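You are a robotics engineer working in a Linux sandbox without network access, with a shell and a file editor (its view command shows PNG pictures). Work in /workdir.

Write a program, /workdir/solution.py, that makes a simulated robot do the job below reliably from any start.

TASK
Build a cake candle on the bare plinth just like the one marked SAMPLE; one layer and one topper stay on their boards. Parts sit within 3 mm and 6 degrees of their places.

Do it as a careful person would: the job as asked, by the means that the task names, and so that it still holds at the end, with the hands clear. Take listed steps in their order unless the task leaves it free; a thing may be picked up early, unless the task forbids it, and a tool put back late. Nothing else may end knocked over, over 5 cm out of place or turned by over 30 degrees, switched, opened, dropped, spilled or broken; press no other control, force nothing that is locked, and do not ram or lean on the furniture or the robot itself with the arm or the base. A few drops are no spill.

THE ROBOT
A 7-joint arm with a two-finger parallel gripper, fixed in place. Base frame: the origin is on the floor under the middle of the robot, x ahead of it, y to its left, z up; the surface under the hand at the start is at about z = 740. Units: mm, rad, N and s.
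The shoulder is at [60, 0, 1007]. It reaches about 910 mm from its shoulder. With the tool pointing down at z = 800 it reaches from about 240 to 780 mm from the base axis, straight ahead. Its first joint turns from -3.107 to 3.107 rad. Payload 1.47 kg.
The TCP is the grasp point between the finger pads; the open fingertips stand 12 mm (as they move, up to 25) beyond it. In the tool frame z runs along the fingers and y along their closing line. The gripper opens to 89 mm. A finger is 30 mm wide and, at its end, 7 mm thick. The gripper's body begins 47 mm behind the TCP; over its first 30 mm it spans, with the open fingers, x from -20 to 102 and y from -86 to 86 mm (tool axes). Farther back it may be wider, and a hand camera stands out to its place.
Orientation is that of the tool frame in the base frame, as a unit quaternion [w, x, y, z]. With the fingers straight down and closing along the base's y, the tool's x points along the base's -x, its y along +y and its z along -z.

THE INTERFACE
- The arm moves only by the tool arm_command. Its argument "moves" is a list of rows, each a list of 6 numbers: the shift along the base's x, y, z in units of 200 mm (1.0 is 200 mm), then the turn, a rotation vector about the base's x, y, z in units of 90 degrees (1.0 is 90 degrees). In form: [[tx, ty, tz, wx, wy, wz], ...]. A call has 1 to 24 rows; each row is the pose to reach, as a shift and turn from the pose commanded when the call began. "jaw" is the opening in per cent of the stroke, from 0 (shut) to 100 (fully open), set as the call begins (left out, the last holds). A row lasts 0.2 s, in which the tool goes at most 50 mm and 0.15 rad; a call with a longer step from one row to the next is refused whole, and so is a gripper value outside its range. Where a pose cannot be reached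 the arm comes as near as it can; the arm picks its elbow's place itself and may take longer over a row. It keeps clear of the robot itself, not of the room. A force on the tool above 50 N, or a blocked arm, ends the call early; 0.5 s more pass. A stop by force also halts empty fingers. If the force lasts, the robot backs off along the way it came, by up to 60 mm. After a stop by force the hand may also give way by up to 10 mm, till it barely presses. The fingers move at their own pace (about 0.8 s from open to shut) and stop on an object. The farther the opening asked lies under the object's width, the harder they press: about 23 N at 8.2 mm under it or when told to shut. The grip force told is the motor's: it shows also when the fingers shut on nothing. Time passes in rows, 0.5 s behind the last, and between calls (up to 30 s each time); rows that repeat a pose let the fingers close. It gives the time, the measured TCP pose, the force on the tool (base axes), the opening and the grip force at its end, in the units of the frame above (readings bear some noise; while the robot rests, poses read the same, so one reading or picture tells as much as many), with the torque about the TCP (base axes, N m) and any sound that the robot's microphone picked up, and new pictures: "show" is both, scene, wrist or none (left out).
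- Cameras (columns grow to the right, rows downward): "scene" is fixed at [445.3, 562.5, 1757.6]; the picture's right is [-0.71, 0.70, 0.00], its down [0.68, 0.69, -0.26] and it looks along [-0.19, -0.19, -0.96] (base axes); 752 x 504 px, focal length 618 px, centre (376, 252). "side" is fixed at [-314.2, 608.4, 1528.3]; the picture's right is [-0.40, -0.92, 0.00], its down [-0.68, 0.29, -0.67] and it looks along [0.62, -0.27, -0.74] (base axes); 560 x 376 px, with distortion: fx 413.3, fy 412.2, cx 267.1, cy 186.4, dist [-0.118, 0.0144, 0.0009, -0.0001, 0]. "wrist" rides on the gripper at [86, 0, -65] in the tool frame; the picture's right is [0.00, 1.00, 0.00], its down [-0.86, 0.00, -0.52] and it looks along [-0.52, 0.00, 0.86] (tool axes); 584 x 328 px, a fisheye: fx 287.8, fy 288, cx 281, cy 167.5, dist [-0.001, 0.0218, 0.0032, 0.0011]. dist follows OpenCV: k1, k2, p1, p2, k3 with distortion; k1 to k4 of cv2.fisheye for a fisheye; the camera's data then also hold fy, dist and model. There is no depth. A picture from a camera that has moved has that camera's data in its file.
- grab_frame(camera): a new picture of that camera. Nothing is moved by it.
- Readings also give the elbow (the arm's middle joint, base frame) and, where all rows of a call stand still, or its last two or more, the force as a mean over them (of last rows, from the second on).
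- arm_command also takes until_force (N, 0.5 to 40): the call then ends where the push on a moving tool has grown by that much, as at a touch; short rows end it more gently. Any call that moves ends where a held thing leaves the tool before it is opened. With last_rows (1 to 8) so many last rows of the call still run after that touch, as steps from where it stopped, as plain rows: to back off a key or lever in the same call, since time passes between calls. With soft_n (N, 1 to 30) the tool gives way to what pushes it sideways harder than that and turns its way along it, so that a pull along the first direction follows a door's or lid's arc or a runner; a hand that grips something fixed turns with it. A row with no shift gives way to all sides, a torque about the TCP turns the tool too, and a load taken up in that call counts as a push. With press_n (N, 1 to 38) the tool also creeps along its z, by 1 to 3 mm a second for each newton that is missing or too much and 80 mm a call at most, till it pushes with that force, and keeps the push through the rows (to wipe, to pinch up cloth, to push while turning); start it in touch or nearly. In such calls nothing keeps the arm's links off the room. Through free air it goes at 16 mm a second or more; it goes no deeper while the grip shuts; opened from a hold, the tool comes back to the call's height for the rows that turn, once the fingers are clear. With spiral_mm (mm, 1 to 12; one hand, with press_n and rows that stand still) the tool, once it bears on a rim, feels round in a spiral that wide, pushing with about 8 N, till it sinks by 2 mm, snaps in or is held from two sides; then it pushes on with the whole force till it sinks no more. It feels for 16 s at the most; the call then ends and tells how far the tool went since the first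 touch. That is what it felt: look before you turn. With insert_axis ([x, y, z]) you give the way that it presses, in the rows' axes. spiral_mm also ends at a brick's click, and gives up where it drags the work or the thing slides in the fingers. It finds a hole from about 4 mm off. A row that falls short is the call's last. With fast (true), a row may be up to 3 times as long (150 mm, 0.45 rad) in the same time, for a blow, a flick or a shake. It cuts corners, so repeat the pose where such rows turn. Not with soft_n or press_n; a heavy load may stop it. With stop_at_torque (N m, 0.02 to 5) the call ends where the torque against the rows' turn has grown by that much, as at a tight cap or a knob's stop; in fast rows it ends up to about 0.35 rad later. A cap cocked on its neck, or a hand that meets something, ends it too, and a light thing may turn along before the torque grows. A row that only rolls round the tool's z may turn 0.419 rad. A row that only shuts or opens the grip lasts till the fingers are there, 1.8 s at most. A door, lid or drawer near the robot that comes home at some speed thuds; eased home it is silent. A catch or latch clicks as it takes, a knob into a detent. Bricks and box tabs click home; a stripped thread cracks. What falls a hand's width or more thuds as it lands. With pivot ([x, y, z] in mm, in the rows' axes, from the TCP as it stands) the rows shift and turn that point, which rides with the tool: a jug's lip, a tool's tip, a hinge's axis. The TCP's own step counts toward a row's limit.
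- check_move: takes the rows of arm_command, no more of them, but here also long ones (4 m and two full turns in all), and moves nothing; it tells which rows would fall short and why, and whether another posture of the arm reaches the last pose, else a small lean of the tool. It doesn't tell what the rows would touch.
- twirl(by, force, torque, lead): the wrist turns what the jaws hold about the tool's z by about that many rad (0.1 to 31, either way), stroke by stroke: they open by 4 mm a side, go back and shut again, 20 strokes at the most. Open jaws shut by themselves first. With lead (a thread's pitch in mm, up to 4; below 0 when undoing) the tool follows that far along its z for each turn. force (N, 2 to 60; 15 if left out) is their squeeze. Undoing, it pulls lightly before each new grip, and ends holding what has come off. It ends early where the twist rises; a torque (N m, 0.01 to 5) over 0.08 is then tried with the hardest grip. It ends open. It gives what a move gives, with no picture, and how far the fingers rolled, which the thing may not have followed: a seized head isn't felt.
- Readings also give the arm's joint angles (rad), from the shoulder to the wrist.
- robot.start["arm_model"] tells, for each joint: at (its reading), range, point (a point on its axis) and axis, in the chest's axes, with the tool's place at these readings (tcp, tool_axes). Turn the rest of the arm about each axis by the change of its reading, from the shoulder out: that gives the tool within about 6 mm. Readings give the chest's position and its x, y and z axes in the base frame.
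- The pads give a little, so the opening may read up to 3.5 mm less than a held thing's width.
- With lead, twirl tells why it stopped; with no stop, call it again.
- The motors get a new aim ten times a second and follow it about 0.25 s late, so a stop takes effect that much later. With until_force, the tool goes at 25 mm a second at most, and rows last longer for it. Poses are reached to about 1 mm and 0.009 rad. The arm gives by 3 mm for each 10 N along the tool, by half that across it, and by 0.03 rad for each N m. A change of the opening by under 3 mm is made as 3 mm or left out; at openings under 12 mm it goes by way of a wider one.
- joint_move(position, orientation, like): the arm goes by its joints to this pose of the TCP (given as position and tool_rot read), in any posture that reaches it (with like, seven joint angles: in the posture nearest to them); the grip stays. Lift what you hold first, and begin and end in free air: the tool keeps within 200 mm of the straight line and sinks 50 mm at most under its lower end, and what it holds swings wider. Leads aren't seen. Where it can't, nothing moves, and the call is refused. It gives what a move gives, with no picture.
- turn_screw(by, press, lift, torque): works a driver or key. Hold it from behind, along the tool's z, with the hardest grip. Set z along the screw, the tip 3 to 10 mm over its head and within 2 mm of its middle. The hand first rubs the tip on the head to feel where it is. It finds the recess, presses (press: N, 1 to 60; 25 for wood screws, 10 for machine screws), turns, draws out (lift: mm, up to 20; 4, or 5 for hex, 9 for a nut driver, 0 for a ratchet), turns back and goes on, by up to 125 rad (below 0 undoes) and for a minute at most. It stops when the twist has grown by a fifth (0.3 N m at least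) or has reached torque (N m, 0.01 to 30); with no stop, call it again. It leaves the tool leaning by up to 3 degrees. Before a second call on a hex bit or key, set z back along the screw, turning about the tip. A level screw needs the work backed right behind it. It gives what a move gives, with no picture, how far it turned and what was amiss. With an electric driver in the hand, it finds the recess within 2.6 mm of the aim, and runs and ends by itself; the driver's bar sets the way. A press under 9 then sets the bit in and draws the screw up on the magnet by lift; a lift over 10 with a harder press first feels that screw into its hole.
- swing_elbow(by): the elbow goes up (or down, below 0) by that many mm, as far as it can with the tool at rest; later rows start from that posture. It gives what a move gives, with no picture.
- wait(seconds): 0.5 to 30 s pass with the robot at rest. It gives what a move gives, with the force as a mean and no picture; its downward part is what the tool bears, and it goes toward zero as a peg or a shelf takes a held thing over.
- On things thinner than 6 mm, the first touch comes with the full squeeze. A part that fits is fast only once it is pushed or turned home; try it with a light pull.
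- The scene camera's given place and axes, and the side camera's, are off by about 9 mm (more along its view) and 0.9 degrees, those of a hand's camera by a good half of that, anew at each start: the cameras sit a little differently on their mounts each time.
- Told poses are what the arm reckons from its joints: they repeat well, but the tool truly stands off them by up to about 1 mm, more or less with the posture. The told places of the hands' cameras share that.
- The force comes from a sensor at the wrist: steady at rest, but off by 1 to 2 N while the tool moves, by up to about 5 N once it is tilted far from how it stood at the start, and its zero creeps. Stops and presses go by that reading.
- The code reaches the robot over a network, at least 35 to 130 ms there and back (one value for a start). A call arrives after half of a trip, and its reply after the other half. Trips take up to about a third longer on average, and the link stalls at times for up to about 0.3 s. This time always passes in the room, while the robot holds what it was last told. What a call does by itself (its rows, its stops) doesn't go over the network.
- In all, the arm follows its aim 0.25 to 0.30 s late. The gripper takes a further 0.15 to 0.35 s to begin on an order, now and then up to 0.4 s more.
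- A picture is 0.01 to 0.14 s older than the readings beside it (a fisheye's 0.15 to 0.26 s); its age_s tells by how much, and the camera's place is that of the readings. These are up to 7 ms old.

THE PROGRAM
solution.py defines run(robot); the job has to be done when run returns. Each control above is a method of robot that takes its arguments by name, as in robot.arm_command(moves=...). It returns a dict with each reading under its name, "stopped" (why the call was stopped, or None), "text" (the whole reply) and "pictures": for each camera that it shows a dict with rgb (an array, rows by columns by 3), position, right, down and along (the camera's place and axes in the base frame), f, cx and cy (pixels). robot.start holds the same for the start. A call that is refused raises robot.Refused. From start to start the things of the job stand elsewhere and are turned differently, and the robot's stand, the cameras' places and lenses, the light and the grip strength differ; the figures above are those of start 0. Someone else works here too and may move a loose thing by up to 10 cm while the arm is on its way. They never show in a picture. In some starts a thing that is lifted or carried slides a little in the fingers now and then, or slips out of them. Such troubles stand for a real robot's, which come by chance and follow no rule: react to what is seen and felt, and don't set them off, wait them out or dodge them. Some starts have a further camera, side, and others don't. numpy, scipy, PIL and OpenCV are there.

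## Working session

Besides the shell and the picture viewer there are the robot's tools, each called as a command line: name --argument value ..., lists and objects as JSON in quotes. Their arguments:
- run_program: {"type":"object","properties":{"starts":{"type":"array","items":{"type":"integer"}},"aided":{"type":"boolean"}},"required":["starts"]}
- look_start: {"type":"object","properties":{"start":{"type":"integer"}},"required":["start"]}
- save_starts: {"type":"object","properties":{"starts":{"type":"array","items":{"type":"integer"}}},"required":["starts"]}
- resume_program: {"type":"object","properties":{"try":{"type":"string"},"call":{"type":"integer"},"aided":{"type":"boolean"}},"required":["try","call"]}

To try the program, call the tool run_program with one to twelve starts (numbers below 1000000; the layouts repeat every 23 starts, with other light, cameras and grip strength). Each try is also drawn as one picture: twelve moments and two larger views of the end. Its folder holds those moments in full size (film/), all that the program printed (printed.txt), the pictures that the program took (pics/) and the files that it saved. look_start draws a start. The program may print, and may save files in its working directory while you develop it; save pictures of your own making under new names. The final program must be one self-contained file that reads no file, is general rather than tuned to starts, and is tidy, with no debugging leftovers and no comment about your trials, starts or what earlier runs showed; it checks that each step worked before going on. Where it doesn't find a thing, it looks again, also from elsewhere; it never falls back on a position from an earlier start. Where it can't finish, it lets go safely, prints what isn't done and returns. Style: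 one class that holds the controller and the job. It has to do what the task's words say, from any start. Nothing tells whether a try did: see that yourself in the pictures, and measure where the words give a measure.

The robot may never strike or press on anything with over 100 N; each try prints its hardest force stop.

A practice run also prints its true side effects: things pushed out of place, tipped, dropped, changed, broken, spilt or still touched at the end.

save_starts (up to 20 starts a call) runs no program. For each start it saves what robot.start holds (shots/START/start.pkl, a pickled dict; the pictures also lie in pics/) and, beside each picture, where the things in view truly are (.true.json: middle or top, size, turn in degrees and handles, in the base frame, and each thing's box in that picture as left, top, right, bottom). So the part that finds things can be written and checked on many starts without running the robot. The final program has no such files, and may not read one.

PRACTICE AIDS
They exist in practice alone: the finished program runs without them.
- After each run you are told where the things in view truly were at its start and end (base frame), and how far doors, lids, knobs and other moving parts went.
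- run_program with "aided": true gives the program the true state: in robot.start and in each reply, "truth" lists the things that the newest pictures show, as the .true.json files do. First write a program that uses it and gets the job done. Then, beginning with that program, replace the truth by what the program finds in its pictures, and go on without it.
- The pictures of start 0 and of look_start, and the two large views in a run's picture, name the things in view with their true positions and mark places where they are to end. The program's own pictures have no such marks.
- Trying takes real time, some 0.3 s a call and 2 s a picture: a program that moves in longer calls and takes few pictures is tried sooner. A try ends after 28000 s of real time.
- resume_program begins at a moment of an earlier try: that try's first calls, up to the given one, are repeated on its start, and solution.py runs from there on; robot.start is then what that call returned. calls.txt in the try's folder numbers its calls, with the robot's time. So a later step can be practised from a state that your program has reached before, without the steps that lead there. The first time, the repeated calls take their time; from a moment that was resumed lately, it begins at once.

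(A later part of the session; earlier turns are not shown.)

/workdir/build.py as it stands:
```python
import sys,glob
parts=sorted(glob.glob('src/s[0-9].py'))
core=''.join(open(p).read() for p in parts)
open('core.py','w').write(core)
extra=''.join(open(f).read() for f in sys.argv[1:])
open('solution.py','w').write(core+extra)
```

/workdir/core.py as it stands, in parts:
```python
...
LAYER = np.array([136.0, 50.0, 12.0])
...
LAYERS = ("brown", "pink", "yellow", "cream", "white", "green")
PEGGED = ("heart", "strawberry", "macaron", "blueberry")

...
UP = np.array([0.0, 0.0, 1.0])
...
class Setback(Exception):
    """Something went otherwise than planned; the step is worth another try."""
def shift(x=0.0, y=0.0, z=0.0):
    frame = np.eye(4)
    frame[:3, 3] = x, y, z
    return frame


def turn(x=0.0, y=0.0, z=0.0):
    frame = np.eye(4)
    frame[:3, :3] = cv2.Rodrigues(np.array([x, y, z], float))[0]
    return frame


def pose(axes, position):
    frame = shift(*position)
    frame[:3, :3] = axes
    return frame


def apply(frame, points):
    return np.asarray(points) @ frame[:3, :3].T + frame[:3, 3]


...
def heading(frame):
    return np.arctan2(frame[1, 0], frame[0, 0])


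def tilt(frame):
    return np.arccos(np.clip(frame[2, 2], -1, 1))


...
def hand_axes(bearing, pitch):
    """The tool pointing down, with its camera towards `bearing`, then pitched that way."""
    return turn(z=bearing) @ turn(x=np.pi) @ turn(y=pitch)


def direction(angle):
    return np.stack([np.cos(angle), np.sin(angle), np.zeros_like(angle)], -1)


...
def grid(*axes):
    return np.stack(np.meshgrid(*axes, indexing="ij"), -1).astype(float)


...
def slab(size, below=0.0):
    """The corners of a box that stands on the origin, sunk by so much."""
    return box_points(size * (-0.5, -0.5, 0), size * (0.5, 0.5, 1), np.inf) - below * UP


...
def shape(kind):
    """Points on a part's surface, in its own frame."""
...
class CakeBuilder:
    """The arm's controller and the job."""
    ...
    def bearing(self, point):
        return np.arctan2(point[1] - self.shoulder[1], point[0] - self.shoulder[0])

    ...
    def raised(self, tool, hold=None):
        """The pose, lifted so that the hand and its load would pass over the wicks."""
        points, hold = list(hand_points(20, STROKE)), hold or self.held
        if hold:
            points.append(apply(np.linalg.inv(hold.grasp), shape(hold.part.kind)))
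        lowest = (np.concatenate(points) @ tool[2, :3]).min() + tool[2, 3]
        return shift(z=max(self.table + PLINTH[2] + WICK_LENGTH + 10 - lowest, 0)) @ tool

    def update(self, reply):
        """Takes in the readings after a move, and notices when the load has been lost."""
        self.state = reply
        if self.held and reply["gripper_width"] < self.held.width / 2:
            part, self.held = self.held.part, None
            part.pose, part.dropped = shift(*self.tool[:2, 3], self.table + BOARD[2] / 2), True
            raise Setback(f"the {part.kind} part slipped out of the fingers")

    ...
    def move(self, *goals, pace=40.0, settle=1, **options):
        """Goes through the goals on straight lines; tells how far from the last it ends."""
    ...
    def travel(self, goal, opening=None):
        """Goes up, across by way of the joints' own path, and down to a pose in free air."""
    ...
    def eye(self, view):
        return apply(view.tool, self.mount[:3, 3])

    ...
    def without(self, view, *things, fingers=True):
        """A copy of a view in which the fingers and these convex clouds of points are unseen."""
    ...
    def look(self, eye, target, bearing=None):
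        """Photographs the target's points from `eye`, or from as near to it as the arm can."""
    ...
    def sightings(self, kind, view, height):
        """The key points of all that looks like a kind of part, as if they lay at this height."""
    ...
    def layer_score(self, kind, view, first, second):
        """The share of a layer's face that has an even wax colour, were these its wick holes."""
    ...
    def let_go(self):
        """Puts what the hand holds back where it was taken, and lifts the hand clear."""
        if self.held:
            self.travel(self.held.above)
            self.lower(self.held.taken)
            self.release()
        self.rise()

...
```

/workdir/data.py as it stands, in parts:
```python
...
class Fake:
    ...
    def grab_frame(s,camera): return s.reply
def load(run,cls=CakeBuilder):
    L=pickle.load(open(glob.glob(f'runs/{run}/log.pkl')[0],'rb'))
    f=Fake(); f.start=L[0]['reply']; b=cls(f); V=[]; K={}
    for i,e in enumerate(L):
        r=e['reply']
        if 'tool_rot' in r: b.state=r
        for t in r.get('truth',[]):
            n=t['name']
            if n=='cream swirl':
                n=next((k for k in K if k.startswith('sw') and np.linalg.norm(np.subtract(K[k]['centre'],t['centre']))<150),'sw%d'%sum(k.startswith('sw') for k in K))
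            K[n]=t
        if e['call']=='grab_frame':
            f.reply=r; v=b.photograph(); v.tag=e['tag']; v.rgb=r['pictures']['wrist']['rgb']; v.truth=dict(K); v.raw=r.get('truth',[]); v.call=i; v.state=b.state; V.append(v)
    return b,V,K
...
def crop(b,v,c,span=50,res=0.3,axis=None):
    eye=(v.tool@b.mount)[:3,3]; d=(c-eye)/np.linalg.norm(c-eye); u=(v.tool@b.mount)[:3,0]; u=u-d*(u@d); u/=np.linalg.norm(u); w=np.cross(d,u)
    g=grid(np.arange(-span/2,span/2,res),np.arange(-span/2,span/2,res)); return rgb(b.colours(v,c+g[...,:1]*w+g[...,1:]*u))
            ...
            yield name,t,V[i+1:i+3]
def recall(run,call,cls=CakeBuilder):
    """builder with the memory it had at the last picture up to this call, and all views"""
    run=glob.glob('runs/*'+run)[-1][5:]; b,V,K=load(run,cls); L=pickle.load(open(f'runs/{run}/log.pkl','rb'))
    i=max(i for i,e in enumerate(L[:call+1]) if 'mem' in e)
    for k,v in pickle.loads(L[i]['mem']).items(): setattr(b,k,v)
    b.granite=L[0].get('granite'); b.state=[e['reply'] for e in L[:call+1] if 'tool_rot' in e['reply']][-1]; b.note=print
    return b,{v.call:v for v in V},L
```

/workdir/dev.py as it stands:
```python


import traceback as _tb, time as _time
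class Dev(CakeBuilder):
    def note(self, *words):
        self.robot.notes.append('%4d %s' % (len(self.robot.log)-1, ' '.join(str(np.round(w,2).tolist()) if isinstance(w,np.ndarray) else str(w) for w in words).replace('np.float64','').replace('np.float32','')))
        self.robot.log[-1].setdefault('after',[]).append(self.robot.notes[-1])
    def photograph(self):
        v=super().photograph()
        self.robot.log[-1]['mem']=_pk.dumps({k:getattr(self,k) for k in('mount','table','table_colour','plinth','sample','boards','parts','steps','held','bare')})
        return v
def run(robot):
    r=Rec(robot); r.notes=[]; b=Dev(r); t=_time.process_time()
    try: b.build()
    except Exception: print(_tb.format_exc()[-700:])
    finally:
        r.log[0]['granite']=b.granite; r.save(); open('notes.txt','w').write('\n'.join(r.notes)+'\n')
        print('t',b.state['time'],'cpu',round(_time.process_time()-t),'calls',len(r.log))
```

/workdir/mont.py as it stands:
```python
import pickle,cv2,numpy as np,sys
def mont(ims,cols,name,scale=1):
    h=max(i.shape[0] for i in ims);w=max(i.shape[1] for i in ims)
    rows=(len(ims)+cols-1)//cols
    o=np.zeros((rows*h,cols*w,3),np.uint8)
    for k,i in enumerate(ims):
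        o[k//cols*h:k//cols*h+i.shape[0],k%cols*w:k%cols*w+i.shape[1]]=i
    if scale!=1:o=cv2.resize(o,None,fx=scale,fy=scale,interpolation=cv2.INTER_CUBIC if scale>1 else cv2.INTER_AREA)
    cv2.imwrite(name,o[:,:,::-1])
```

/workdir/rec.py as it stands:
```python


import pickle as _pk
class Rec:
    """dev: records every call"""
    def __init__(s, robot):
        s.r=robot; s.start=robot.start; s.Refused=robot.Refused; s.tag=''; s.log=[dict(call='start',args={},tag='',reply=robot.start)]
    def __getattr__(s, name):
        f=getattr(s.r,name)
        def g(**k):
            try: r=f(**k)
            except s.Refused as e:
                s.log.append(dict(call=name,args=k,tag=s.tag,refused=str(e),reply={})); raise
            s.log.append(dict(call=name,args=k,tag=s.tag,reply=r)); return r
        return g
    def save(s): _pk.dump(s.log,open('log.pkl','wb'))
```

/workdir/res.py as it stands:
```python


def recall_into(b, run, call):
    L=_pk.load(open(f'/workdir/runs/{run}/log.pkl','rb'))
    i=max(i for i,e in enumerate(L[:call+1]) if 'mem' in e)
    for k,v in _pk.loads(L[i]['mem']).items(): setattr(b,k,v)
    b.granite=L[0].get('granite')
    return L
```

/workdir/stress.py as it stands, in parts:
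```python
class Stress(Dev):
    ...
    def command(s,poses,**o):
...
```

```bash
cd /workdir && python3 - <<'E'
s=open('dev.py').read()
s=s.replace("""        self.robot.log[-1]['mem']=_pk.dumps({k:getattr(self,k) for k in('mount','table','table_colour','plinth','sample','boards','parts','steps','held','bare')})
        return v
""","""        self.memo('mem')
        return v
    def memo(self,key):
        self.robot.log[-1][key]=_pk.dumps({k:getattr(self,k) for k in('mount','table','table_colour','plinth','sample','boards','parts','steps','held')})
        self.robot.log[0]['bare']=self.bare
    def inspect(self,part):
        ok=super().inspect(part); self.memo('mem2'); return ok
""")
open('dev.py','w').write(s)
s=open('data.py').read()
s=s.replace("def recall(run,call,cls=CakeBuilder):","def recall(run,call,cls=CakeBuilder,key='mem'):").replace("if 'mem' in e)\n    for k,v in pickle.loads(L[i]['mem'])","if key in e)\n    b.bare=L[0].get('bare')\n    for k,v in pickle.loads(L[i][key])")
s+='''
def replay(b,V,first):
    """make look() hand out the logged views from this call on"""
    it=iter([V[c] for c in sorted(V) if c>=first]); b.look=lambda *a,**k: next(it)
'''
open('data.py','w').write(s)
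s=open('res.py').read()
s=s.replace("def recall_into(b, run, call):","def recall_into(b, run, call, key='mem'):").replace("if 'mem' in e)","if key in e); b.bare=L[0].get('bare')").replace("L[i]['mem']","L[i][key]")
open('res.py','w').write(s)
E
cat > t21.py <<'E'
from data import *
ims=[]
for run,call,kind in (('015_start184',433,'swirl'),('015_start186',323,'strawberry'),('015_start189',360,'macaron')):
    b,V,L=recall(run,call); v=V[max(c for c in V if c<=call)]; ims.append(v.rgb)
    p=[p for p in b.parts if p.kind==kind][0]; replay(b,V,call-2); b.inspect(p)
    print(run,apply(np.linalg.inv(b.plinth),p.pose[:3,3]),np.degrees(tilt(p.pose)),b.bearing(p.pose[:3,3]),np.arctan2(p.pose[1,2],p.pose[0,2]),heading(b.plinth))
    pickle.dump((p.pose,b.plinth),open(f'runs/{run}/case.pkl','wb'))
mont(ims,2,'v/a.png')
E
python3 t21.py
```

```text
measured swirl 0.75 [(np.float64(0.75), 0), (np.float64(0.69), 128), (np.float64(0.77), 155)] [464.8 466.6 740.9]
measured swirl 0.83 [(np.float64(0.83), 0), (np.float64(0.76), 128), (np.float64(0.84), 151)] [464.8 466.6 740.9]
015_start184 [ 29.31 -52.85 -16.  ] 0.0 0.8559103802066993 0.0 0.8565587002350056
measured strawberry 0.92 [(np.float64(0.32), 0), (np.float64(0.92), 101), (np.float64(0.93), 103)] [315.9 438.  752.3]
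measured strawberry 0.92 [(np.float64(0.32), 0), (np.float64(0.92), 101), (np.float64(0.93), 103)] [315.9 438.  752.2]
015_start186 [-13.9   99.95  -3.9 ] 101.0 1.0423820593605715 -0.6649924035169412 2.1851528934384867
measured macaron 0.68 [(np.float64(0.46), 0), (np.float64(0.68), 90), (np.float64(0.71), 99)] [447.3 297.6 752.1]
measured macaron 0.95 [(np.float64(0.46), 0), (np.float64(0.95), 90), (np.float64(0.95), 92)] [447.7 297.5 751.3]
015_start189 [ 15.37 -76.74  -5.2 ] 90.0 0.6541211859859599 -2.797300435057776 0.5668283317452654
```

View /workdir/v/a.png

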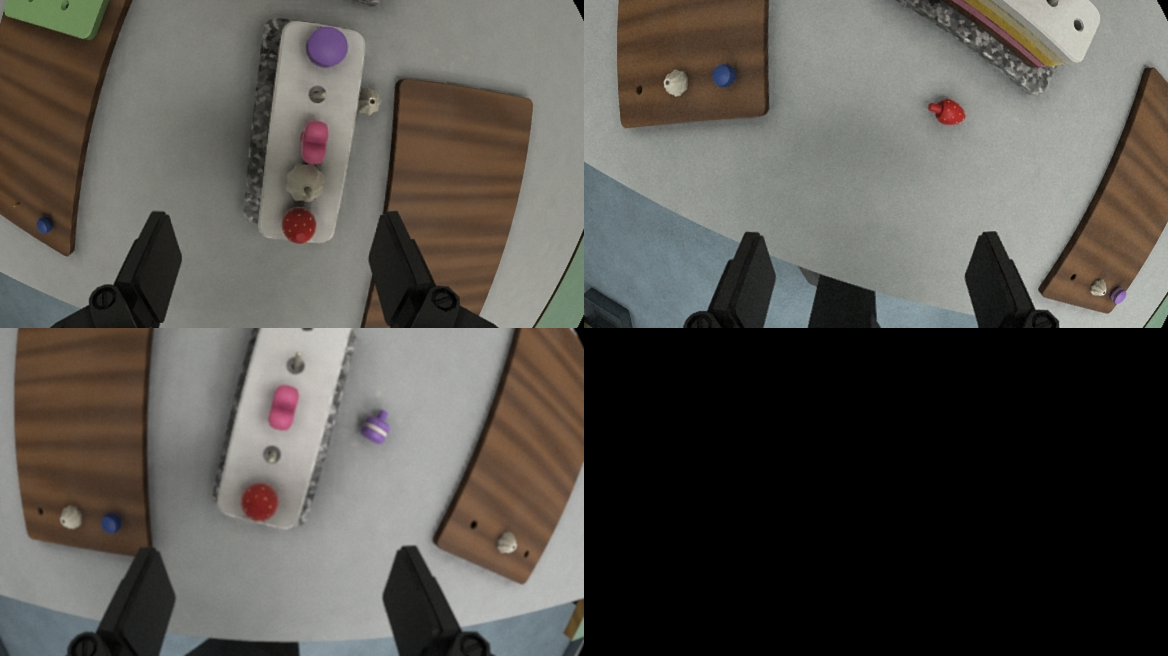

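```bash
cd /workdir && cat > e2.py <<'E'

def run(robot):
    r=Rec(robot); r.notes=[]; b=Dev(r)
    S=robot.start['pictures']['scene']; p=np.array(S['position'])
    c=np.array([380,400,1250.])
    try:
        for yaw,pitch,op in((0.9+1.57,1.5,36),(0.9+1.57,1.5,89),(0.9,0,36),(0.9,1.2,36),(0.9-1.57,1.5,36)):
            g=shift(*c)@hand_axes(yaw,pitch)@shift(z=80)
            try:
                b.travel(g,op); r.grab_frame(camera='scene')
                if 'side' in robot.start['pictures']: r.grab_frame(camera='side')
            except Setback as e: print(e)
        for roll in (1.57,-1.57):
            g=shift(*c)@hand_axes(0.9+1.57,1.5)@turn(z=roll)@shift(z=80)
            try:
                b.travel(g,36); r.grab_frame(camera='scene')
            except Setback as e: print(e)
    except Exception: print(_tb.format_exc()[-700:])
    r.save()
E
python3 build.py rec.py dev.py e2.py
```

```text
(no output)
```

run_program --starts '[0]' --aided true

```text
start 0: the program ran to its end; ended at 27 s after 15 calls; force stops 0; side effects: none; picture: runs/016_start0/film.png
truly, at the start (base frame, mm): cake plinth middle [406.0, 480.0, 791.0], turned -131.0 degrees; brown wax layer middle [548.0, 394.0, 758.0], turned -36.0 degrees; pink wax layer middle [455.0, 264.0, 758.0], turned -36.0 degrees; yellow wax layer middle [150.0, 637.0, 758.0], turned -57.0 degrees; cream wax layer middle [502.0, 329.0, 758.0], turned -36.0 degrees; white wax layer middle [217.0, 681.0, 758.0], turned -57.0 degrees; cream swirl middle [95.0, 600.0, 761.0], turned -57.0 degrees; cream swirl middle [417.0, 210.0, 761.0], turned -36.0 degrees; wax macaron middle [459.0, 180.0, 756.0], turned -36.0 degrees; wax heart middle [374.0, 240.0, 759.0], turned -36.0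 degrees; wax strawberry middle [66.0, 644.0, 759.0], turned -57.0 degrees; wax blueberry middle [123.0, 557.0, 756.0], turned -57.0 degrees; macaron layer board middle [482.0, 301.0, 751.0], turned -36.0 degrees; strawberry layer board middle [188.0, 662.0, 751.0], turned -57.0 degrees; sample cake candle middle [500.0, 621.0, 791.0], turned -53.0 degrees
truly, at the end (base frame, mm): cake plinth middle [406.0, 480.0, 791.0], turned -131.0 degrees; brown wax layer middle [548.0, 394.0, 758.0], turned -36.0 degrees; pink wax layer middle [455.0, 264.0, 758.0], turned -36.0 degrees; yellow wax layer middle [150.0, 637.0, 758.0], turned -57.0 degrees; cream wax layer middle [502.0, 329.0, 758.0], turned -36.0 degrees; white wax layer middle [217.0, 681.0, 758.0], turned -57.0 degrees; cream swirl middle [95.0, 600.0, 761.0], turned -57.0 degrees; cream swirl middle [417.0, 210.0, 761.0], turned -36.0 degrees; wax macaron middle [459.0, 180.0, 756.0], turned -36.0 degrees; wax heart middle [374.0, 240.0, 759.0], turned -36.0 degrees; wax strawberry middle [66.0, 644.0, 759.0], turned -57.0 degrees
a pose is out of reach
a pose is out of reach
```

```bash
cd /workdir && cat > t22.py <<'E'
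from data import *
L=pickle.load(open('runs/016_start0/log.pkl','rb')); f=Fake(); f.start=L[0]['reply']; b=CakeBuilder(f); ims=[]
for e in L[1:]:
    r=e['reply']
    if 'tool_rot' in r: b.state=r
    if e['call']=='grab_frame':
        c=e['args']['camera']; p=r['pictures'][c]; R=np.array([p['right'],p['down'],p['along']])
        def proj(P):
            l=(P-p['position'])@R.T; xy=l[...,:2]/l[...,2:]
            if 'dist' in p and p['dist'] is not None and c=='side':
                r2=(xy**2).sum(-1,keepdims=True); xy=xy*(1+p['dist'][0]*r2+p['dist'][1]*r2**2)
            return xy*p['f']+(p['cx'],p['cy'])
        T=b.tool; v=np.linalg.inv(T)[:3,:3]@(np.array(p['position'])-apply(T,[0,0,-80])); v/=np.linalg.norm(v); print(c,v,b.state['gripper_width'])
        k=np.argmax(np.abs(v[:2]))
        if abs(v[k])<0.75: continue
        a=np.arange(-130,130,0.6); z=np.arange(-260,40,0.6); g=grid(z,a); P=np.zeros(g.shape[:2]+(3,)); P[...,2]=g[...,0]; P[...,1-k]=g[...,1]
        im=cv2.remap(p['rgb'],np.float32(proj(apply(T,P))),None,cv2.INTER_CUBIC); im=np.uint8(255*(im/255.)**0.6)
        for t in range(-120,121,40): cv2.line(im,(int((t+130)/.6),0),(int((t+130)/.6),499),(255,0,0) if t else (0,0,255),1); cv2.putText(im,str(t),(int((t+130)/.6),495),0,0.4,(0,0,255))
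        for t in range(-240,41,40): cv2.line(im,(0,int((t+260)/.6)),(433,int((t+260)/.6)),(255,0,0),1); cv2.putText(im,str(t),(0,int((t+260)/.6)),0,0.4,(0,0,255))
        cv2.putText(im,'yx'[k]+' '+str(v.round(2)),(60,15),0,0.5,(0,0,255)); ims.append(im)
mont(ims,3,'v/a.png')
E
python3 t22.py
```

```text
scene [0.95 0.31 0.03] 35.9
side [ 0.42 -0.35  0.84] 35.9
scene [0.95 0.32 0.02] 88.3
side [ 0.42 -0.34  0.84] 88.3
scene [ 0.32 -0.09 -0.94] 35.9
side [-0.34 -0.87 -0.36] 35.9
scene [ 0.94 -0.31 -0.17] 35.9
side [ 0.29  0.35 -0.89] 35.9
scene [ 0.32 -0.95  0.03] 35.9
```

View /workdir/v/a.png

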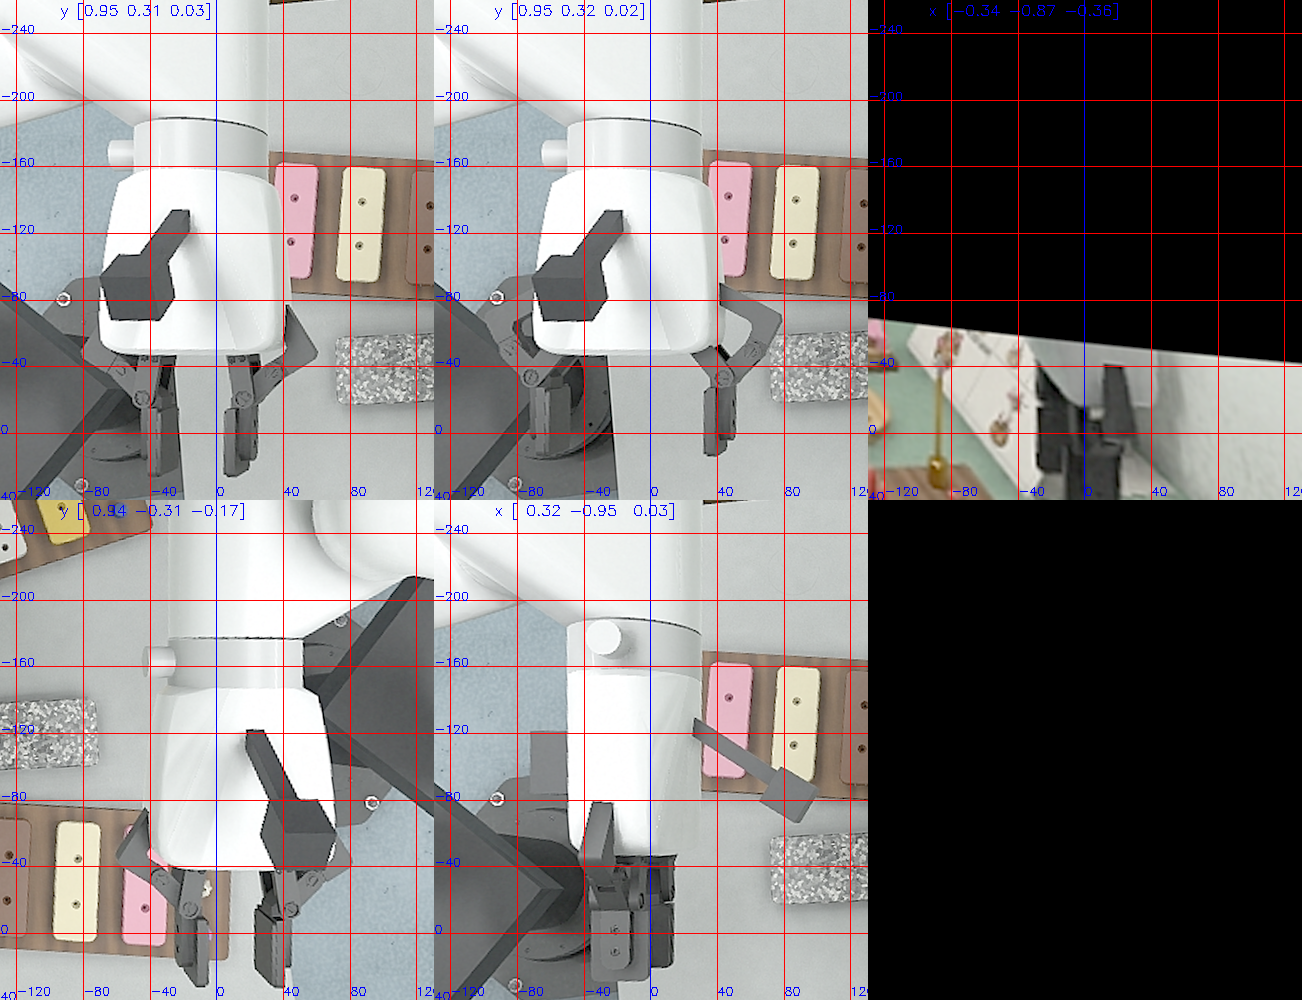

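```bash
cd /workdir && cat > t23.py <<'E'
from data import *
b,V,L=recall('014_start170',16); V=[b.without(v) for v in V.values()]
c=np.array([462,428,829.])
for h in (758,800,829):
  print('h',h)
  for i,v in enumerate(V):
    S=b.sightings('white',v,h)
    e=b.eye(v)
    print(i,[ (np.round((e+(s.mean(0)-e)*(829-e[2])/(h-e[2])-c)[:2]).tolist(),round(b.layer_score('white',v,*s),2)) for s in S[:5]])
E
python3 t23.py
```

```text
h 758
0 []
1 []
2 [([-22.0, 6.0], np.float64(0.95))]
3 []
4 []
5 [([44.0, -53.0], np.float64(0.76))]
6 [([23.0, -41.0], np.float64(0.76))]
7 []
h 800
0 []
1 []
2 []
3 [([17.0, -24.0], np.float64(0.75))]
4 [([-20.0, 15.0], np.float64(0.84))]
5 []
6 [([26.0, -45.0], np.float64(0.77))]
7 []
h 829
0 []
1 []
2 []
3 []
4 [([-20.0, 15.0], np.float64(0.9))]
5 []
6 []
7 []
```

```bash
cd /workdir && cat > cfg_lay.py <<'E'

STRESS_KINDS=LAYERS
def STRESS_WHEN(s,h): return None
E
cat > e3.py <<'E'

class Collect(Stress):
    def watch_plinth(s,goal):
        super().watch_plinth(goal); n=sum(st.done for st in s.steps); h=s.held
        if not hasattr(s,'first'): s.first=s.rng.choice([0,1,2,2,3,3,4,4]); s.did=[]
        if n<s.first or s.did.count(n)>=3: return
        s.did.append(n)
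        over=s.raised(goal); way=(s.tool-over)[:3,3]; way/=np.linalg.norm(way); d=s.rng.uniform(5,55)
        s.move(shift(*d*way+over[:3,0]*s.rng.normal()*3)@over,settle=0); s.held=None
        s.command([shift(*max(d-30,0)*way)@over,over,over],jaw=75.)
        c=apply(over@np.linalg.inv(h.grasp),[0,0,0])+d*way; c[2]=s.table+40; s.robot.tag=f'ring:{h.part.kind}:{len(s.robot.log)}'
        for a in np.arange(6)*np.pi/3:
            s.look(c+110*direction(heading(s.plinth)+a)+185*UP,apply(shift(*c)@turn(z=heading(s.plinth)),slab(LAYER*(1,1.5,1))))
        s.robot.tag=''
        t=[t for t in s.robot.log[-1]['reply']['truth'] if t['name']==h.part.kind+' wax layer']
        if t: t=t[0]; s.note('RING',h.part.kind,'d',round(d),apply(np.linalg.inv(s.plinth),t['centre']).round(),'tilt',t.get('tilt',0),'yaw',round((t['yaw']-np.degrees(heading(s.plinth))+90)%180-90))
        h.part.pose,h.part.dropped=shift(*c[:2],s.table+6)@turn(z=heading(s.plinth)),True
        raise Setback('slipped')
    def take_stock(s,wanted=None):
        if s.steps: raise KeyboardInterrupt
        super().take_stock(wanted)
    def build(s):
        try:
            if s.persist(s.prepare,3):
                for step in s.steps[:5]:
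                    if not s.persist(functools.partial(s.work_on,step),9): break
        except KeyboardInterrupt: pass
    def persist(s,task,tries):
        for _ in range(tries):
            try:
                s.let_go()
                if task(): return True
            except Setback as e: print('Setback',e)
Stress=Collect
E
python3 build.py rec.py dev.py cfg_lay.py stress.py e3.py
```

```text
(no output)
```

run_program --starts '[190,191,197,199,200,202,203,206]' --aided true

```text
start 190: the program ran to its end; ended at 278 s after 169 calls; force stops 0; side effects: none; picture: runs/017_start190/film.png
truly, at the start (base frame, mm): cake plinth middle [263.0, 412.0, 791.0], turned -141.0 degrees; brown wax layer middle [581.0, 360.0, 758.0], turned -44.0 degrees; pink wax layer middle [470.0, 245.0, 758.0], turned -44.0 degrees; yellow wax layer middle [147.0, 579.0, 758.0], turned -40.0 degrees; cream wax layer middle [526.0, 303.0, 758.0], turned -44.0 degrees; white wax layer middle [198.0, 641.0, 758.0], turned -40.0 degrees; cream swirl middle [105.0, 529.0, 761.0], turned -40.0 degrees; cream swirl middle [424.0, 198.0, 761.0], turned -44.0 degrees; wax macaron middle [461.0, 162.0, 756.0], turned -44.0 degrees; wax heart middle [386.0, 234.0, 759.0], turned -44.0 degrees; wax strawberry middle [65.0, 562.0, 759.0], turned -40.0 degrees; macaron layer board middle [502.0, 278.0, 751.0], turned -44.0 degrees; sample cake candle middle [492.0, 576.0, 791.0], turned -70.0 degrees; wax blueberry middle [145.0, 495.0, 756.0], turned -39.0 degrees
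truly, at the end (base frame, mm): cake plinth middle [263.0, 412.0, 791.0], turned -141.0 degrees; brown wax layer middle [264.0, 413.0, 762.0], turned 39.0 degrees; pink wax layer middle [263.0, 412.0, 774.0], turned 39.0 degrees; yellow wax layer middle [263.0, 413.0, 786.0], turned -140.0 degrees; cream wax layer middle [314.0, 357.0, 746.0], turned 39.0 degrees; white wax layer middle [198.0, 641.0, 758.0], turned -40.0 degrees; cream swirl middle [105.0, 529.0, 761.0], turned -40.0 degrees; cream swirl middle [424.0, 198.0, 761.0], turned -44.0 degrees; wax macaron middle [461.0, 162.0, 756.0], turned -44.0 degrees; wax heart middle [386.0, 234.0, 759.0], turned -44.0 degrees; wax strawberry middle [65.0, 562.0, 759.0], turned -40.0 degrees; wax blueberry middle [145.0, 495.0, 756.0], turned -39.0 degrees; macaron layer board middle [502.0, 278.0, 751.0], turned -44.0 degrees; strawberry layer board middle [176.0, 615.0, 751.0], turned -40.0 degrees; sample cake candle middle [492.0, 576.0, 791.0], turned -70.0 degrees; green wax layer middle [249.0, 703.0, 758.0], turned -40.0 degrees
t 278.3 cpu 49 calls 170

start 191: the program ran to its end; ended at 319 s after 201 calls; force stops 0; side effects: none; picture: runs/017_start191/film.png
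truly, at the start (base frame, mm): cake plinth middle [451.0, 341.0, 791.0], turned -69.0 degrees; brown wax layer middle [724.0, 237.0, 758.0], turned -59.0 degrees; pink wax layer middle [586.0, 155.0, 758.0], turned -59.0 degrees; yellow wax layer middle [232.0, 527.0, 758.0], turned -27.0 degrees; cream wax layer middle [655.0, 196.0, 758.0], turned -59.0 degrees; white wax layer middle [268.0, 599.0, 758.0], turned -27.0 degrees; cream swirl middle [202.0, 468.0, 761.0], turned -27.0 degrees; cream swirl middle [530.0, 121.0, 761.0], turned -59.0 degrees; wax macaron middle [556.0, 76.0, 756.0], turned -59.0 degrees; wax heart middle [503.0, 166.0, 759.0], turned -59.0 degrees; wax strawberry middle [156.0, 492.0, 759.0], turned -27.0 degrees; wax blueberry middle [249.0, 445.0, 756.0], turned -27.0 degrees; strawberry layer board middle [252.0, 569.0, 751.0], turned -27.0 degrees
truly, at the end (base frame, mm): cake plinth middle [451.0, 341.0, 791.0], turned -69.0 degrees; brown wax layer middle [451.0, 342.0, 762.0], turned -68.0 degrees; pink wax layer middle [452.0, 341.0, 774.0], turned -69.0 degrees; yellow wax layer middle [452.0, 341.0, 786.0], turned -68.0 degrees; cream wax layer middle [507.0, 363.0, 756.0], turned -75.0 degrees; white wax layer middle [268.0, 599.0, 758.0], turned -27.0 degrees; cream swirl middle [202.0, 468.0, 761.0], turned -27.0 degrees; cream swirl middle [530.0, 121.0, 761.0], turned -59.0 degrees; wax macaron middle [556.0, 76.0, 756.0], turned -59.0 degrees; wax heart middle [503.0, 166.0, 759.0], turned -59.0 degrees; wax strawberry middle [156.0, 492.0, 759.0], turned -27.0 degrees; wax blueberry middle [249.0, 445.0, 756.0], turned -27.0 degrees; sample cake candle middle [592.0, 468.0, 791.0], turned -69.0 degrees; strawberry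 layer board middle [252.0, 569.0, 751.0], turned -27.0 degrees; macaron layer board middle [626.0, 178.0, 751.0], turned -59.0 degrees; green wax layer middle [304.0, 670.0, 758.0], turned -27.0 degrees
t 318.5 cpu 51 calls 202

start 197: the program ran to its end; ended at 220 s after 119 calls; force stops 0; side effects: none; picture: runs/017_start197/film.png
truly, at the start (base frame, mm): cake plinth middle [414.0, 357.0, 791.0], turned -74.0 degrees; brown wax layer middle [721.0, 269.0, 758.0], turned -57.0 degrees; pink wax layer middle [587.0, 183.0, 758.0], turned -57.0 degrees; yellow wax layer middle [184.0, 519.0, 758.0], turned -61.0 degrees; cream wax layer middle [654.0, 226.0, 758.0], turned -57.0 degrees; white wax layer middle [254.0, 558.0, 758.0], turned -61.0 degrees; cream swirl middle [126.0, 488.0, 761.0], turned -61.0 degrees; cream swirl middle [531.0, 148.0, 761.0], turned -57.0 degrees; wax macaron middle [559.0, 104.0, 756.0], turned -57.0 degrees; wax heart middle [503.0, 192.0, 759.0], turned -57.0 degrees; wax strawberry middle [101.0, 533.0, 759.0], turned -61.0 degrees
truly, at the end (base frame, mm): cake plinth middle [414.0, 357.0, 791.0], turned -74.0 degrees; brown wax layer middle [414.0, 358.0, 762.0], turned -73.0 degrees; pink wax layer middle [414.0, 357.0, 774.0], turned -73.0 degrees; yellow wax layer middle [414.0, 357.0, 786.0], turned -74.0 degrees; cream wax layer middle [654.0, 226.0, 758.0], turned -57.0 degrees; white wax layer middle [254.0, 558.0, 758.0], turned -61.0 degrees; cream swirl middle [126.0, 488.0, 761.0], turned -61.0 degrees; cream swirl middle [531.0, 148.0, 761.0], turned -57.0 degrees; wax macaron middle [559.0, 104.0, 756.0], turned -57.0 degrees; wax heart middle [503.0, 192.0, 759.0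], turned -57.0 degrees; wax strawberry middle [101.0, 533.0, 759.0], turned -61.0 degrees; wax blueberry middle [151.0, 442.0, 756.0], turned -61.0 degrees; strawberry layer board middle [224.0, 542.0, 751.0], turned -61.0 degrees; green wax layer middle [324.0, 596.0, 758.0], turned -61.0 degrees; sample cake candle middle [554.0, 583.0, 791.0], turned -26.0 degrees; macaron layer board middle [625.0, 208.0, 751.0], turned -57.0 degrees
t 219.6 cpu 28 calls 120

start 199: the program ran to its end; ended at 284 s after 168 calls; force stops 0; side effects: none; picture: runs/017_start199/film.png
truly, at the start (base frame, mm): cake plinth middle [394.0, 488.0, 791.0], turned -134.0 degrees; brown wax layer middle [596.0, 363.0, 758.0], turned -47.0 degrees; pink wax layer middle [480.0, 253.0, 758.0], turned -47.0 degrees; yellow wax layer middle [195.0, 608.0, 758.0], turned -41.0 degrees; cream wax layer middle [538.0, 308.0, 758.0], turned -47.0 degrees; white wax layer middle [247.0, 669.0, 758.0], turned -41.0 degrees; cream swirl middle [152.0, 558.0, 761.0], turned -41.0 degrees; cream swirl middle [432.0, 207.0, 761.0], turned -47.0 degrees; wax macaron middle [468.0, 169.0, 756.0], turned -47.0 degrees; wax heart middle [396.0, 245.0, 759.0], turned -47.0 degrees; wax strawberry middle [113.0, 592.0, 759.0], turned -41.0 degrees; macaron layer board middle [513.0, 284.0, 751.0], turned -47.0 degrees
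truly, at the end (base frame, mm): cake plinth middle [394.0, 488.0, 791.0], turned -134.0 degrees; brown wax layer middle [394.0, 488.0, 762.0], turned 46.0 degrees; pink wax layer middle [394.0, 489.0, 774.0], turned 46.0 degrees; yellow wax layer middle [394.0, 489.0, 786.0], turned -133.0 degrees; cream wax layer middle [394.0, 488.0, 798.0], turned 46.0 degrees; white wax layer middle [247.0, 669.0, 758.0], turned -41.0 degrees; cream swirl middle [152.0, 558.0, 761.0], turned -41.0 degrees; cream swirl middle [432.0, 207.0, 761.0], turned -47.0 degrees; wax macaron middle [468.0, 169.0, 756.0], turned -47.0 degrees; wax heart middle [396.0, 245.0, 759.0], turned -47.0 degrees; wax strawberry middle [113.0, 592.0, 759.0], turned -41.0 degrees; wax blueberry middle [192.0, 524.0, 756.0], turned -41.0 degrees; strawberry layer board middle [225.0, 643.0, 751.0], turned -41.0 degrees; green wax layer middle [300.0, 729.0, 758.0], turned -41.0 degrees; macaron layer board middle [513.0, 284.0, 751.0], turned -47.0 degrees; sample cake candle middle [593.0, 599.0, 791.0], turned -27.0 degrees
t 283.8 cpu 31 calls 169

start 200: the program ran to its end; ended at 436 s after 245 calls; force stops 0; side effects: none; picture: runs/017_start200/film.png
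truly, at the start (base frame, mm): cake plinth middle [380.0, 497.0, 791.0], turned -78.0 degrees; brown wax layer middle [587.0, 377.0, 758.0], turned -23.0 degrees; pink wax layer middle [524.0, 230.0, 758.0], turned -23.0 degrees; yellow wax layer middle [139.0, 595.0, 758.0], turned -40.0 degrees; cream wax layer middle [556.0, 303.0, 758.0], turned -23.0 degrees; white wax layer middle [190.0, 656.0, 758.0], turned -40.0 degrees; cream swirl middle [96.0, 545.0, 761.0], turned -40.0 degrees; cream swirl middle [498.0, 169.0, 761.0], turned -23.0 degrees; wax macaron middle [546.0, 149.0, 756.0], turned -23.0 degrees; wax heart middle [451.0, 189.0, 759.0], turned -23.0 degrees; wax strawberry middle [56.0, 579.0, 759.0], turned -40.0 degrees; wax blueberry middle [135.0, 511.0, 756.0], turned -40.0 degrees; strawberry layer board middle [168.0, 630.0, 751.0], turned -40.0 degrees
truly, at the end (base frame, mm): cake plinth middle [330.0, 507.0, 791.0], turned -70.0 degrees; brown wax layer middle [330.0, 506.0, 762.0], turned -70.0 degrees; pink wax layer middle [331.0, 506.0, 774.0], turned -69.0 degrees; yellow wax layer middle [330.0, 506.0, 786.0], turned -70.0 degrees; cream wax layer middle [391.0, 531.0, 746.0], turned -69.0 degrees; white wax layer middle [190.0, 656.0, 758.0], turned -40.0 degrees; cream swirl middle [96.0, 545.0, 761.0], turned -40.0 degrees; cream swirl middle [498.0, 169.0, 761.0], turned -23.0 degrees; wax macaron middle [546.0, 149.0, 756.0], turned -23.0 degrees; wax heart middle [451.0, 189.0, 759.0], turned -23.0 degrees; wax strawberry middle [56.0, 579.0, 759.0], turned -40.0 degrees; wax blueberry middle [135.0, 511.0, 756.0], turned -40.0 degrees; strawberry layer board middle [168.0, 630.0, 751.0], turned -40.0 degrees;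 sample cake candle middle [492.0, 625.0, 791.0], turned -56.0 degrees; green wax layer middle [242.0, 717.0, 758.0], turned -40.0 degrees; macaron layer board middle [542.0, 272.0, 751.0], turned -23.0 degrees
t 436.2 cpu 78 calls 246

start 202: the program ran to its end; ended at 236 s after 137 calls; force stops 0; side effects: none; picture: runs/017_start202/film.png
truly, at the start (base frame, mm): cake plinth middle [397.0, 471.0, 791.0], turned -119.0 degrees; brown wax layer middle [538.0, 370.0, 758.0], turned -24.0 degrees; pink wax layer middle [472.0, 224.0, 758.0], turned -24.0 degrees; yellow wax layer middle [177.0, 604.0, 758.0], turned -62.0 degrees; cream wax layer middle [505.0, 297.0, 758.0], turned -24.0 degrees; white wax layer middle [248.0, 642.0, 758.0], turned -62.0 degrees; cream swirl middle [119.0, 573.0, 761.0], turned -62.0 degrees; cream swirl middle [445.0, 164.0, 761.0], turned -24.0 degrees; wax macaron middle [493.0, 143.0, 756.0], turned -24.0 degrees; wax heart middle [398.0, 186.0, 759.0], turned -24.0 degrees; wax strawberry middle [95.0, 618.0, 759.0], turned -62.0 degrees; wax blueberry middle [144.0, 527.0, 756.0], turned -62.0 degrees; strawberry layer board middle [218.0, 626.0, 751.0], turned -62.0 degrees
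truly, at the end (base frame, mm): cake plinth middle [397.0, 471.0, 791.0], turned -119.0 degrees; brown wax layer middle [398.0, 472.0, 762.0], turned 61.0 degrees; pink wax layer middle [398.0, 472.0, 774.0], turned 61.0 degrees; yellow wax layer middle [398.0, 472.0, 786.0], turned -119.0 degrees; cream wax layer middle [398.0, 471.0, 798.0], turned 61.0 degrees; white wax layer middle [248.0, 642.0, 758.0], turned -62.0 degrees; cream swirl middle [119.0, 573.0, 761.0], turned -62.0 degrees; cream swirl middle [445.0, 164.0, 761.0], turned -24.0 degrees; wax macaron middle [493.0, 143.0, 756.0], turned -24.0 degrees; wax heart middle [398.0, 186.0, 759.0], turned -24.0 degrees; wax strawberry middle [95.0, 618.0, 759.0], turned -62.0 degrees; wax blueberry middle [144.0, 527.0, 756.0], turned -62.0 degrees; strawberry layer board middle [218.0, 626.0, 751.0], turned -62.0 degrees; green wax layer middle [318.0, 680.0, 758.0], turned -62.0 degrees; macaron layer board middle [491.0, 266.0, 751.0], turned -24.0 degrees; sample cake candle middle [554.0, 599.0, 791.0], turned -61.0 degrees
t 235.9 cpu 32 calls 138

start 203: the program ran to its end; ended at 283 s after 167 calls; force stops 0; side effects: none; picture: runs/017_start203/film.png
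truly, at the start (base frame, mm): cake plinth middle [335.0, 493.0, 791.0], turned -40.0 degrees; brown wax layer middle [611.0, 313.0, 758.0], turned -64.0 degrees; pink wax layer middle [467.0, 243.0, 758.0], turned -64.0 degrees; yellow wax layer middle [91.0, 564.0, 758.0], turned -48.0 degrees; cream wax layer middle [539.0, 278.0, 758.0], turned -64.0 degrees; white wax layer middle [151.0, 618.0, 758.0], turned -48.0 degrees; cream swirl middle [42.0, 520.0, 761.0], turned -48.0 degrees; cream swirl middle [407.0, 214.0, 761.0], turned -64.0 degrees; wax macaron middle [430.0, 168.0, 756.0], turned -64.0 degrees; wax heart middle [385.0, 261.0, 759.0], turned -64.0 degrees; wax strawberry middle [7.0, 559.0, 759.0], turned -48.0 degrees; macaron layer board middle [508.0, 263.0, 751.0], turned -64.0 degrees
truly, at the end (base frame, mm): cake plinth middle [335.0, 493.0, 791.0], turned -40.0 degrees; brown wax layer middle [336.0, 493.0, 762.0], turned -40.0 degrees; pink wax layer middle [335.0, 494.0, 774.0], turned -40.0 degrees; yellow wax layer middle [335.0, 493.0, 786.0], turned -40.0 degrees; cream wax layer middle [293.0, 443.0, 754.0], turned -40.0 degrees; white wax layer middle [151.0, 618.0, 758.0], turned -48.0 degrees; cream swirl middle [42.0, 520.0, 761.0], turned -48.0 degrees; cream swirl middle [407.0, 214.0, 761.0], turned -64.0 degrees; wax macaron middle [430.0, 168.0, 756.0], turned -64.0 degrees; wax heart middle [385.0, 261.0, 759.0], turned -64.0 degrees; wax strawberry middle [7.0, 559.0, 759.0], turned -48.0 degrees; wax blueberry middle [77.0, 481.0, 756.0], turned -48.0 degrees; strawberry layer board middle [125.0, 595.0, 751.0], turned -48.0 degrees; green wax layer middle [210.0, 671.0, 758.0], turned -48.0 degrees; sample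 cake candle middle [475.0, 576.0, 791.0], turned -72.0 degrees; macaron layer board middle [508.0, 263.0, 751.0], turned -64.0 degrees
t 282.8 cpu 51 calls 168

start 206: the program ran to its end; ended at 255 s after 144 calls; force stops 0; side effects: none; picture: runs/017_start206/film.png
truly, at the start (base frame, mm): cake plinth middle [292.0, 405.0, 791.0], turned -43.0 degrees; brown wax layer middle [585.0, 293.0, 758.0], turned -61.0 degrees; pink wax layer middle [445.0, 216.0, 758.0], turned -61.0 degrees; yellow wax layer middle [112.0, 510.0, 758.0], turned -43.0 degrees; cream wax layer middle [515.0, 254.0, 758.0], turned -61.0 degrees; white wax layer middle [167.0, 568.0, 758.0], turned -43.0 degrees; cream swirl middle [67.0, 462.0, 761.0], turned -43.0 degrees; cream swirl middle [387.0, 184.0, 761.0], turned -61.0 degrees; wax macaron middle [412.0, 139.0, 756.0], turned -61.0 degrees; wax heart middle [362.0, 230.0, 759.0], turned -61.0 degrees; wax strawberry middle [29.0, 497.0, 759.0], turned -43.0 degrees; wax blueberry middle [104.0, 426.0, 756.0], turned -43.0 degrees; strawberry layer board middle [144.0, 543.0, 751.0], turned -43.0 degrees; green wax layer middle [222.0, 626.0, 758.0], turned -43.0 degrees
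truly, at the end (base frame, mm): cake plinth middle [292.0, 405.0, 791.0], turned -43.0 degrees; brown wax layer middle [292.0, 404.0, 762.0], turned -43.0 degrees; pink wax layer middle [291.0, 405.0, 774.0], turned -42.0 degrees; yellow wax layer middle [252.0, 367.0, 756.0], turned -43.0 degrees; cream wax layer middle [515.0, 254.0, 758.0], turned -61.0 degrees; white wax layer middle [167.0, 568.0, 758.0], turned -43.0 degrees; cream swirl middle [67.0, 462.0, 761.0], turned -43.0 degrees; cream swirl middle [387.0, 184.0, 761.0], turned -61.0 degrees; wax macaron middle [412.0, 139.0, 756.0], turned -61.0 degrees; wax heart middle [362.0, 230.0, 759.0], turned -61.0 degrees; wax strawberry middle [29.0, 497.0, 759.0], turned -43.0 degrees; wax blueberry middle [104.0, 426.0, 756.0], turned -43.0 degrees; strawberry layer board middle [144.0, 543.0, 751.0], turned -43.0 degrees; green wax layer middle [222.0, 626.0, 758.0], turned -43.0 degrees; macaron layer board middle [485.0, 238.0, 751.0], turned -61.0 degrees; sample cake candle middle [445.0, 580.0, 791.0], turned -51.0 degrees
t 254.6 cpu 51 calls 145
```

```bash
cd /workdir && for r in runs/017*; do echo == $r; grep -E "RING|##|truth.*LOST" $r/notes.txt | grep -v "slipped\|The sample" | cut -c1-130; done; grep -E "plinth|##|seat" runs/017_start200/notes.txt | head -30 | cut -c1-120
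```

```text
== runs/017_start190
 137 RING cream d 36 [3.0, -75.0, -10.0] tilt 180 yaw 0
 141 ## Setback the cream part cannot be gripped
 145 ## Setback the cream part cannot be gripped
 149 ## Setback the cream part cannot be gripped
 153 ## Setback the cream part cannot be gripped
 157 ## Setback the cream part cannot be gripped
 161 ## Setback the cream part cannot be gripped
 165 ## Setback the cream part cannot be gripped
 169 ## Setback the cream part cannot be gripped
== runs/017_start191
  68 RING brown d 27 [2.0, 1.0, 7.0] tilt 0 yaw 1
 101 RING pink d 35 [1.0, -0.0, 19.0] tilt 0 yaw 0
 136 RING yellow d 9 [0.0, -0.0, 31.0] tilt 0 yaw 1
 169 RING cream d 46 [1.0, -59.0, 1.0] tilt 161 yaw -5
 173 ## Setback the cream part cannot be gripped
 177 ## Setback the cream part cannot be gripped
 181 ## Setback the cream part cannot be gripped
 185 ## Setback the cream part cannot be gripped
 189 ## Setback the cream part cannot be gripped
 193 ## Setback the cream part cannot be gripped
 197 ## Setback the cream part cannot be gripped
 201 ## Setback the cream part cannot be gripped
== runs/017_start197
 115 RING yellow d 18 [-1.0, -0.0, 31.0] tilt 0 yaw -1
 119    truth yellow [414.0, 357.0, 786.0] tilt 0 yaw -74.0 | LOST [-17.2, -4.7, -34.7] tilt 0
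== runs/017_start199
 135 RING cream d 24 [-3.0, -105.0, -11.0] tilt 0 yaw -1
 164 RING cream d 20 [-1.0, -0.0, 41.0] tilt 0 yaw 0
 168    truth cream [394.0, 488.0, 798.0] tilt 0 yaw 46.0 | LOST [15.0, -13.8, -45.1] tilt 0
== runs/017_start200
  78 ## Setback the plinth was not found
 213 RING cream d 51 [2.0, -65.0, -10.0] tilt 180 yaw 1
 217 ## Setback the cream part cannot be gripped
 221 ## Setback the cream part cannot be gripped
 225 ## Setback the cream part cannot be gripped
 229 ## Setback the cream part cannot be gripped
 233 ## Setback the cream part cannot be gripped
 237 ## Setback the cream part cannot be gripped
 241 ## Setback the cream part cannot be gripped
 245 ## Setback the cream part cannot be gripped
== runs/017_start202
 133 RING cream d 6 [-1.0, -1.0, 41.0] tilt 0 yaw 0
 137    truth cream [398.0, 471.0, 798.0] tilt 0 yaw 61.0 | LOST [3.8, -2.6, -45.3] tilt 0
== runs/017_start203
 135 RING cream d 47 [-1.0, 66.0, -3.0] tilt 161 yaw 0
 139 ## Setback the cream part is out of reach
 143 ## Setback the cream part is out of reach
 147 ## Setback the cream part is out of reach
 151 ## Setback the cream part is out of reach
 155 ## Setback the cream part is out of reach
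 159 ## Setback the cream part is out of reach
 163 ## Setback the cream part is out of reach
 167 ## Setback the cream part is out of reach
== runs/017_start206
 112 RING yellow d 42 [4.0, 54.0, 0.0] tilt 25 yaw 0
 116 ## Setback the yellow part is out of reach
 120 ## Setback the yellow part is out of reach
 124 ## Setback the yellow part is out of reach
 128 ## Setback the yellow part is out of reach
 132 ## Setback the yellow part is out of reach
 136 ## Setback the yellow part is out of reach
 140 ## Setback the yellow part is out of reach
 144 ## Setback the yellow part is out of reach
  78 ## Setback the plinth was not found
 121 ## The sample, from the bottom up: brown, pink, yellow, cream, white, heart, strawberry, macaron
 125 seat brown [-210.8, -196.0, -4.0, 46.3]
 134 plinth ((1.004), 12) [330.2, 506.0]
 142 seat brown [-0.1, -0.1, 0.0, 0.2]
 148 seat pink [-326.7, -85.7, -16.0, 46.6]
 157 plinth ((0.308), 12) [330.8, 505.9]
 165 seat pink [-0.3, -0.7, 0.0, 0.2]
 169 seat yellow [149.3, 148.3, -28.0, 29.1]
 178 plinth ((0.244), 12) [330.0, 506.1]
 186 seat yellow [0.3, 0.2, 0.0, 0.6]
 190 seat cream [-269.6, -139.7, -40.0, 46.3]
 199 plinth ((0.261), 12) [330.3, 506.4]
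 213 ## Setback slipped
 217 seat cream [1.9, -66.2, -52.0, 0.2]
 217 ## Setback the cream part cannot be gripped
 221 seat cream [1.9, -66.1, -51.3, 0.4]
 221 ## Setback the cream part cannot be gripped
 225 seat cream [1.7, -66.0, -52.0, 0.0]
 225 ## Setback the cream part cannot be gripped
 229 seat cream [1.9, -65.7, -52.1, 0.5]
 229 ## Setback the cream part cannot be gripped
 233 seat cream [1.6, -65.9, -51.9, 0.2]
 233 ## Setback the cream part cannot be gripped
 237 seat cream [1.7, -66.0, -51.6, 0.4]
 237 ## Setback the cream part cannot be gripped
 241 seat cream [1.8, -66.0, -52.1, 0.2]
 241 ## Setback the cream part cannot be gripped
 245 seat cream [1.7, -65.8, -51.7, 0.4]
 245 ## Setback the cream part cannot be gripped
```

```bash
cd /workdir && cat > t24.py <<'E'
from data import *
ims=[]
for run,call in (('017_start190',137),('017_start200',213),('017_start199',135)):
    b,V,L=recall(run,call)
    t=[t for t in L[call]['reply']['truth'] if t['name']=='cream wax layer'][0]
    vs=[V[c] for c in sorted(V) if call-11<=c<=call]
    c=np.array(t['centre'])+6*UP+26*direction(np.radians(t['yaw']))
    for v in vs: ims.append(np.uint8(np.clip(crop(b,v,c,60,0.25)*1.0,0,255)))
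    print(len(vs))
mont(ims,6,'v/a.png')
E
python3 t24.py
```

```text
5
6
6
```

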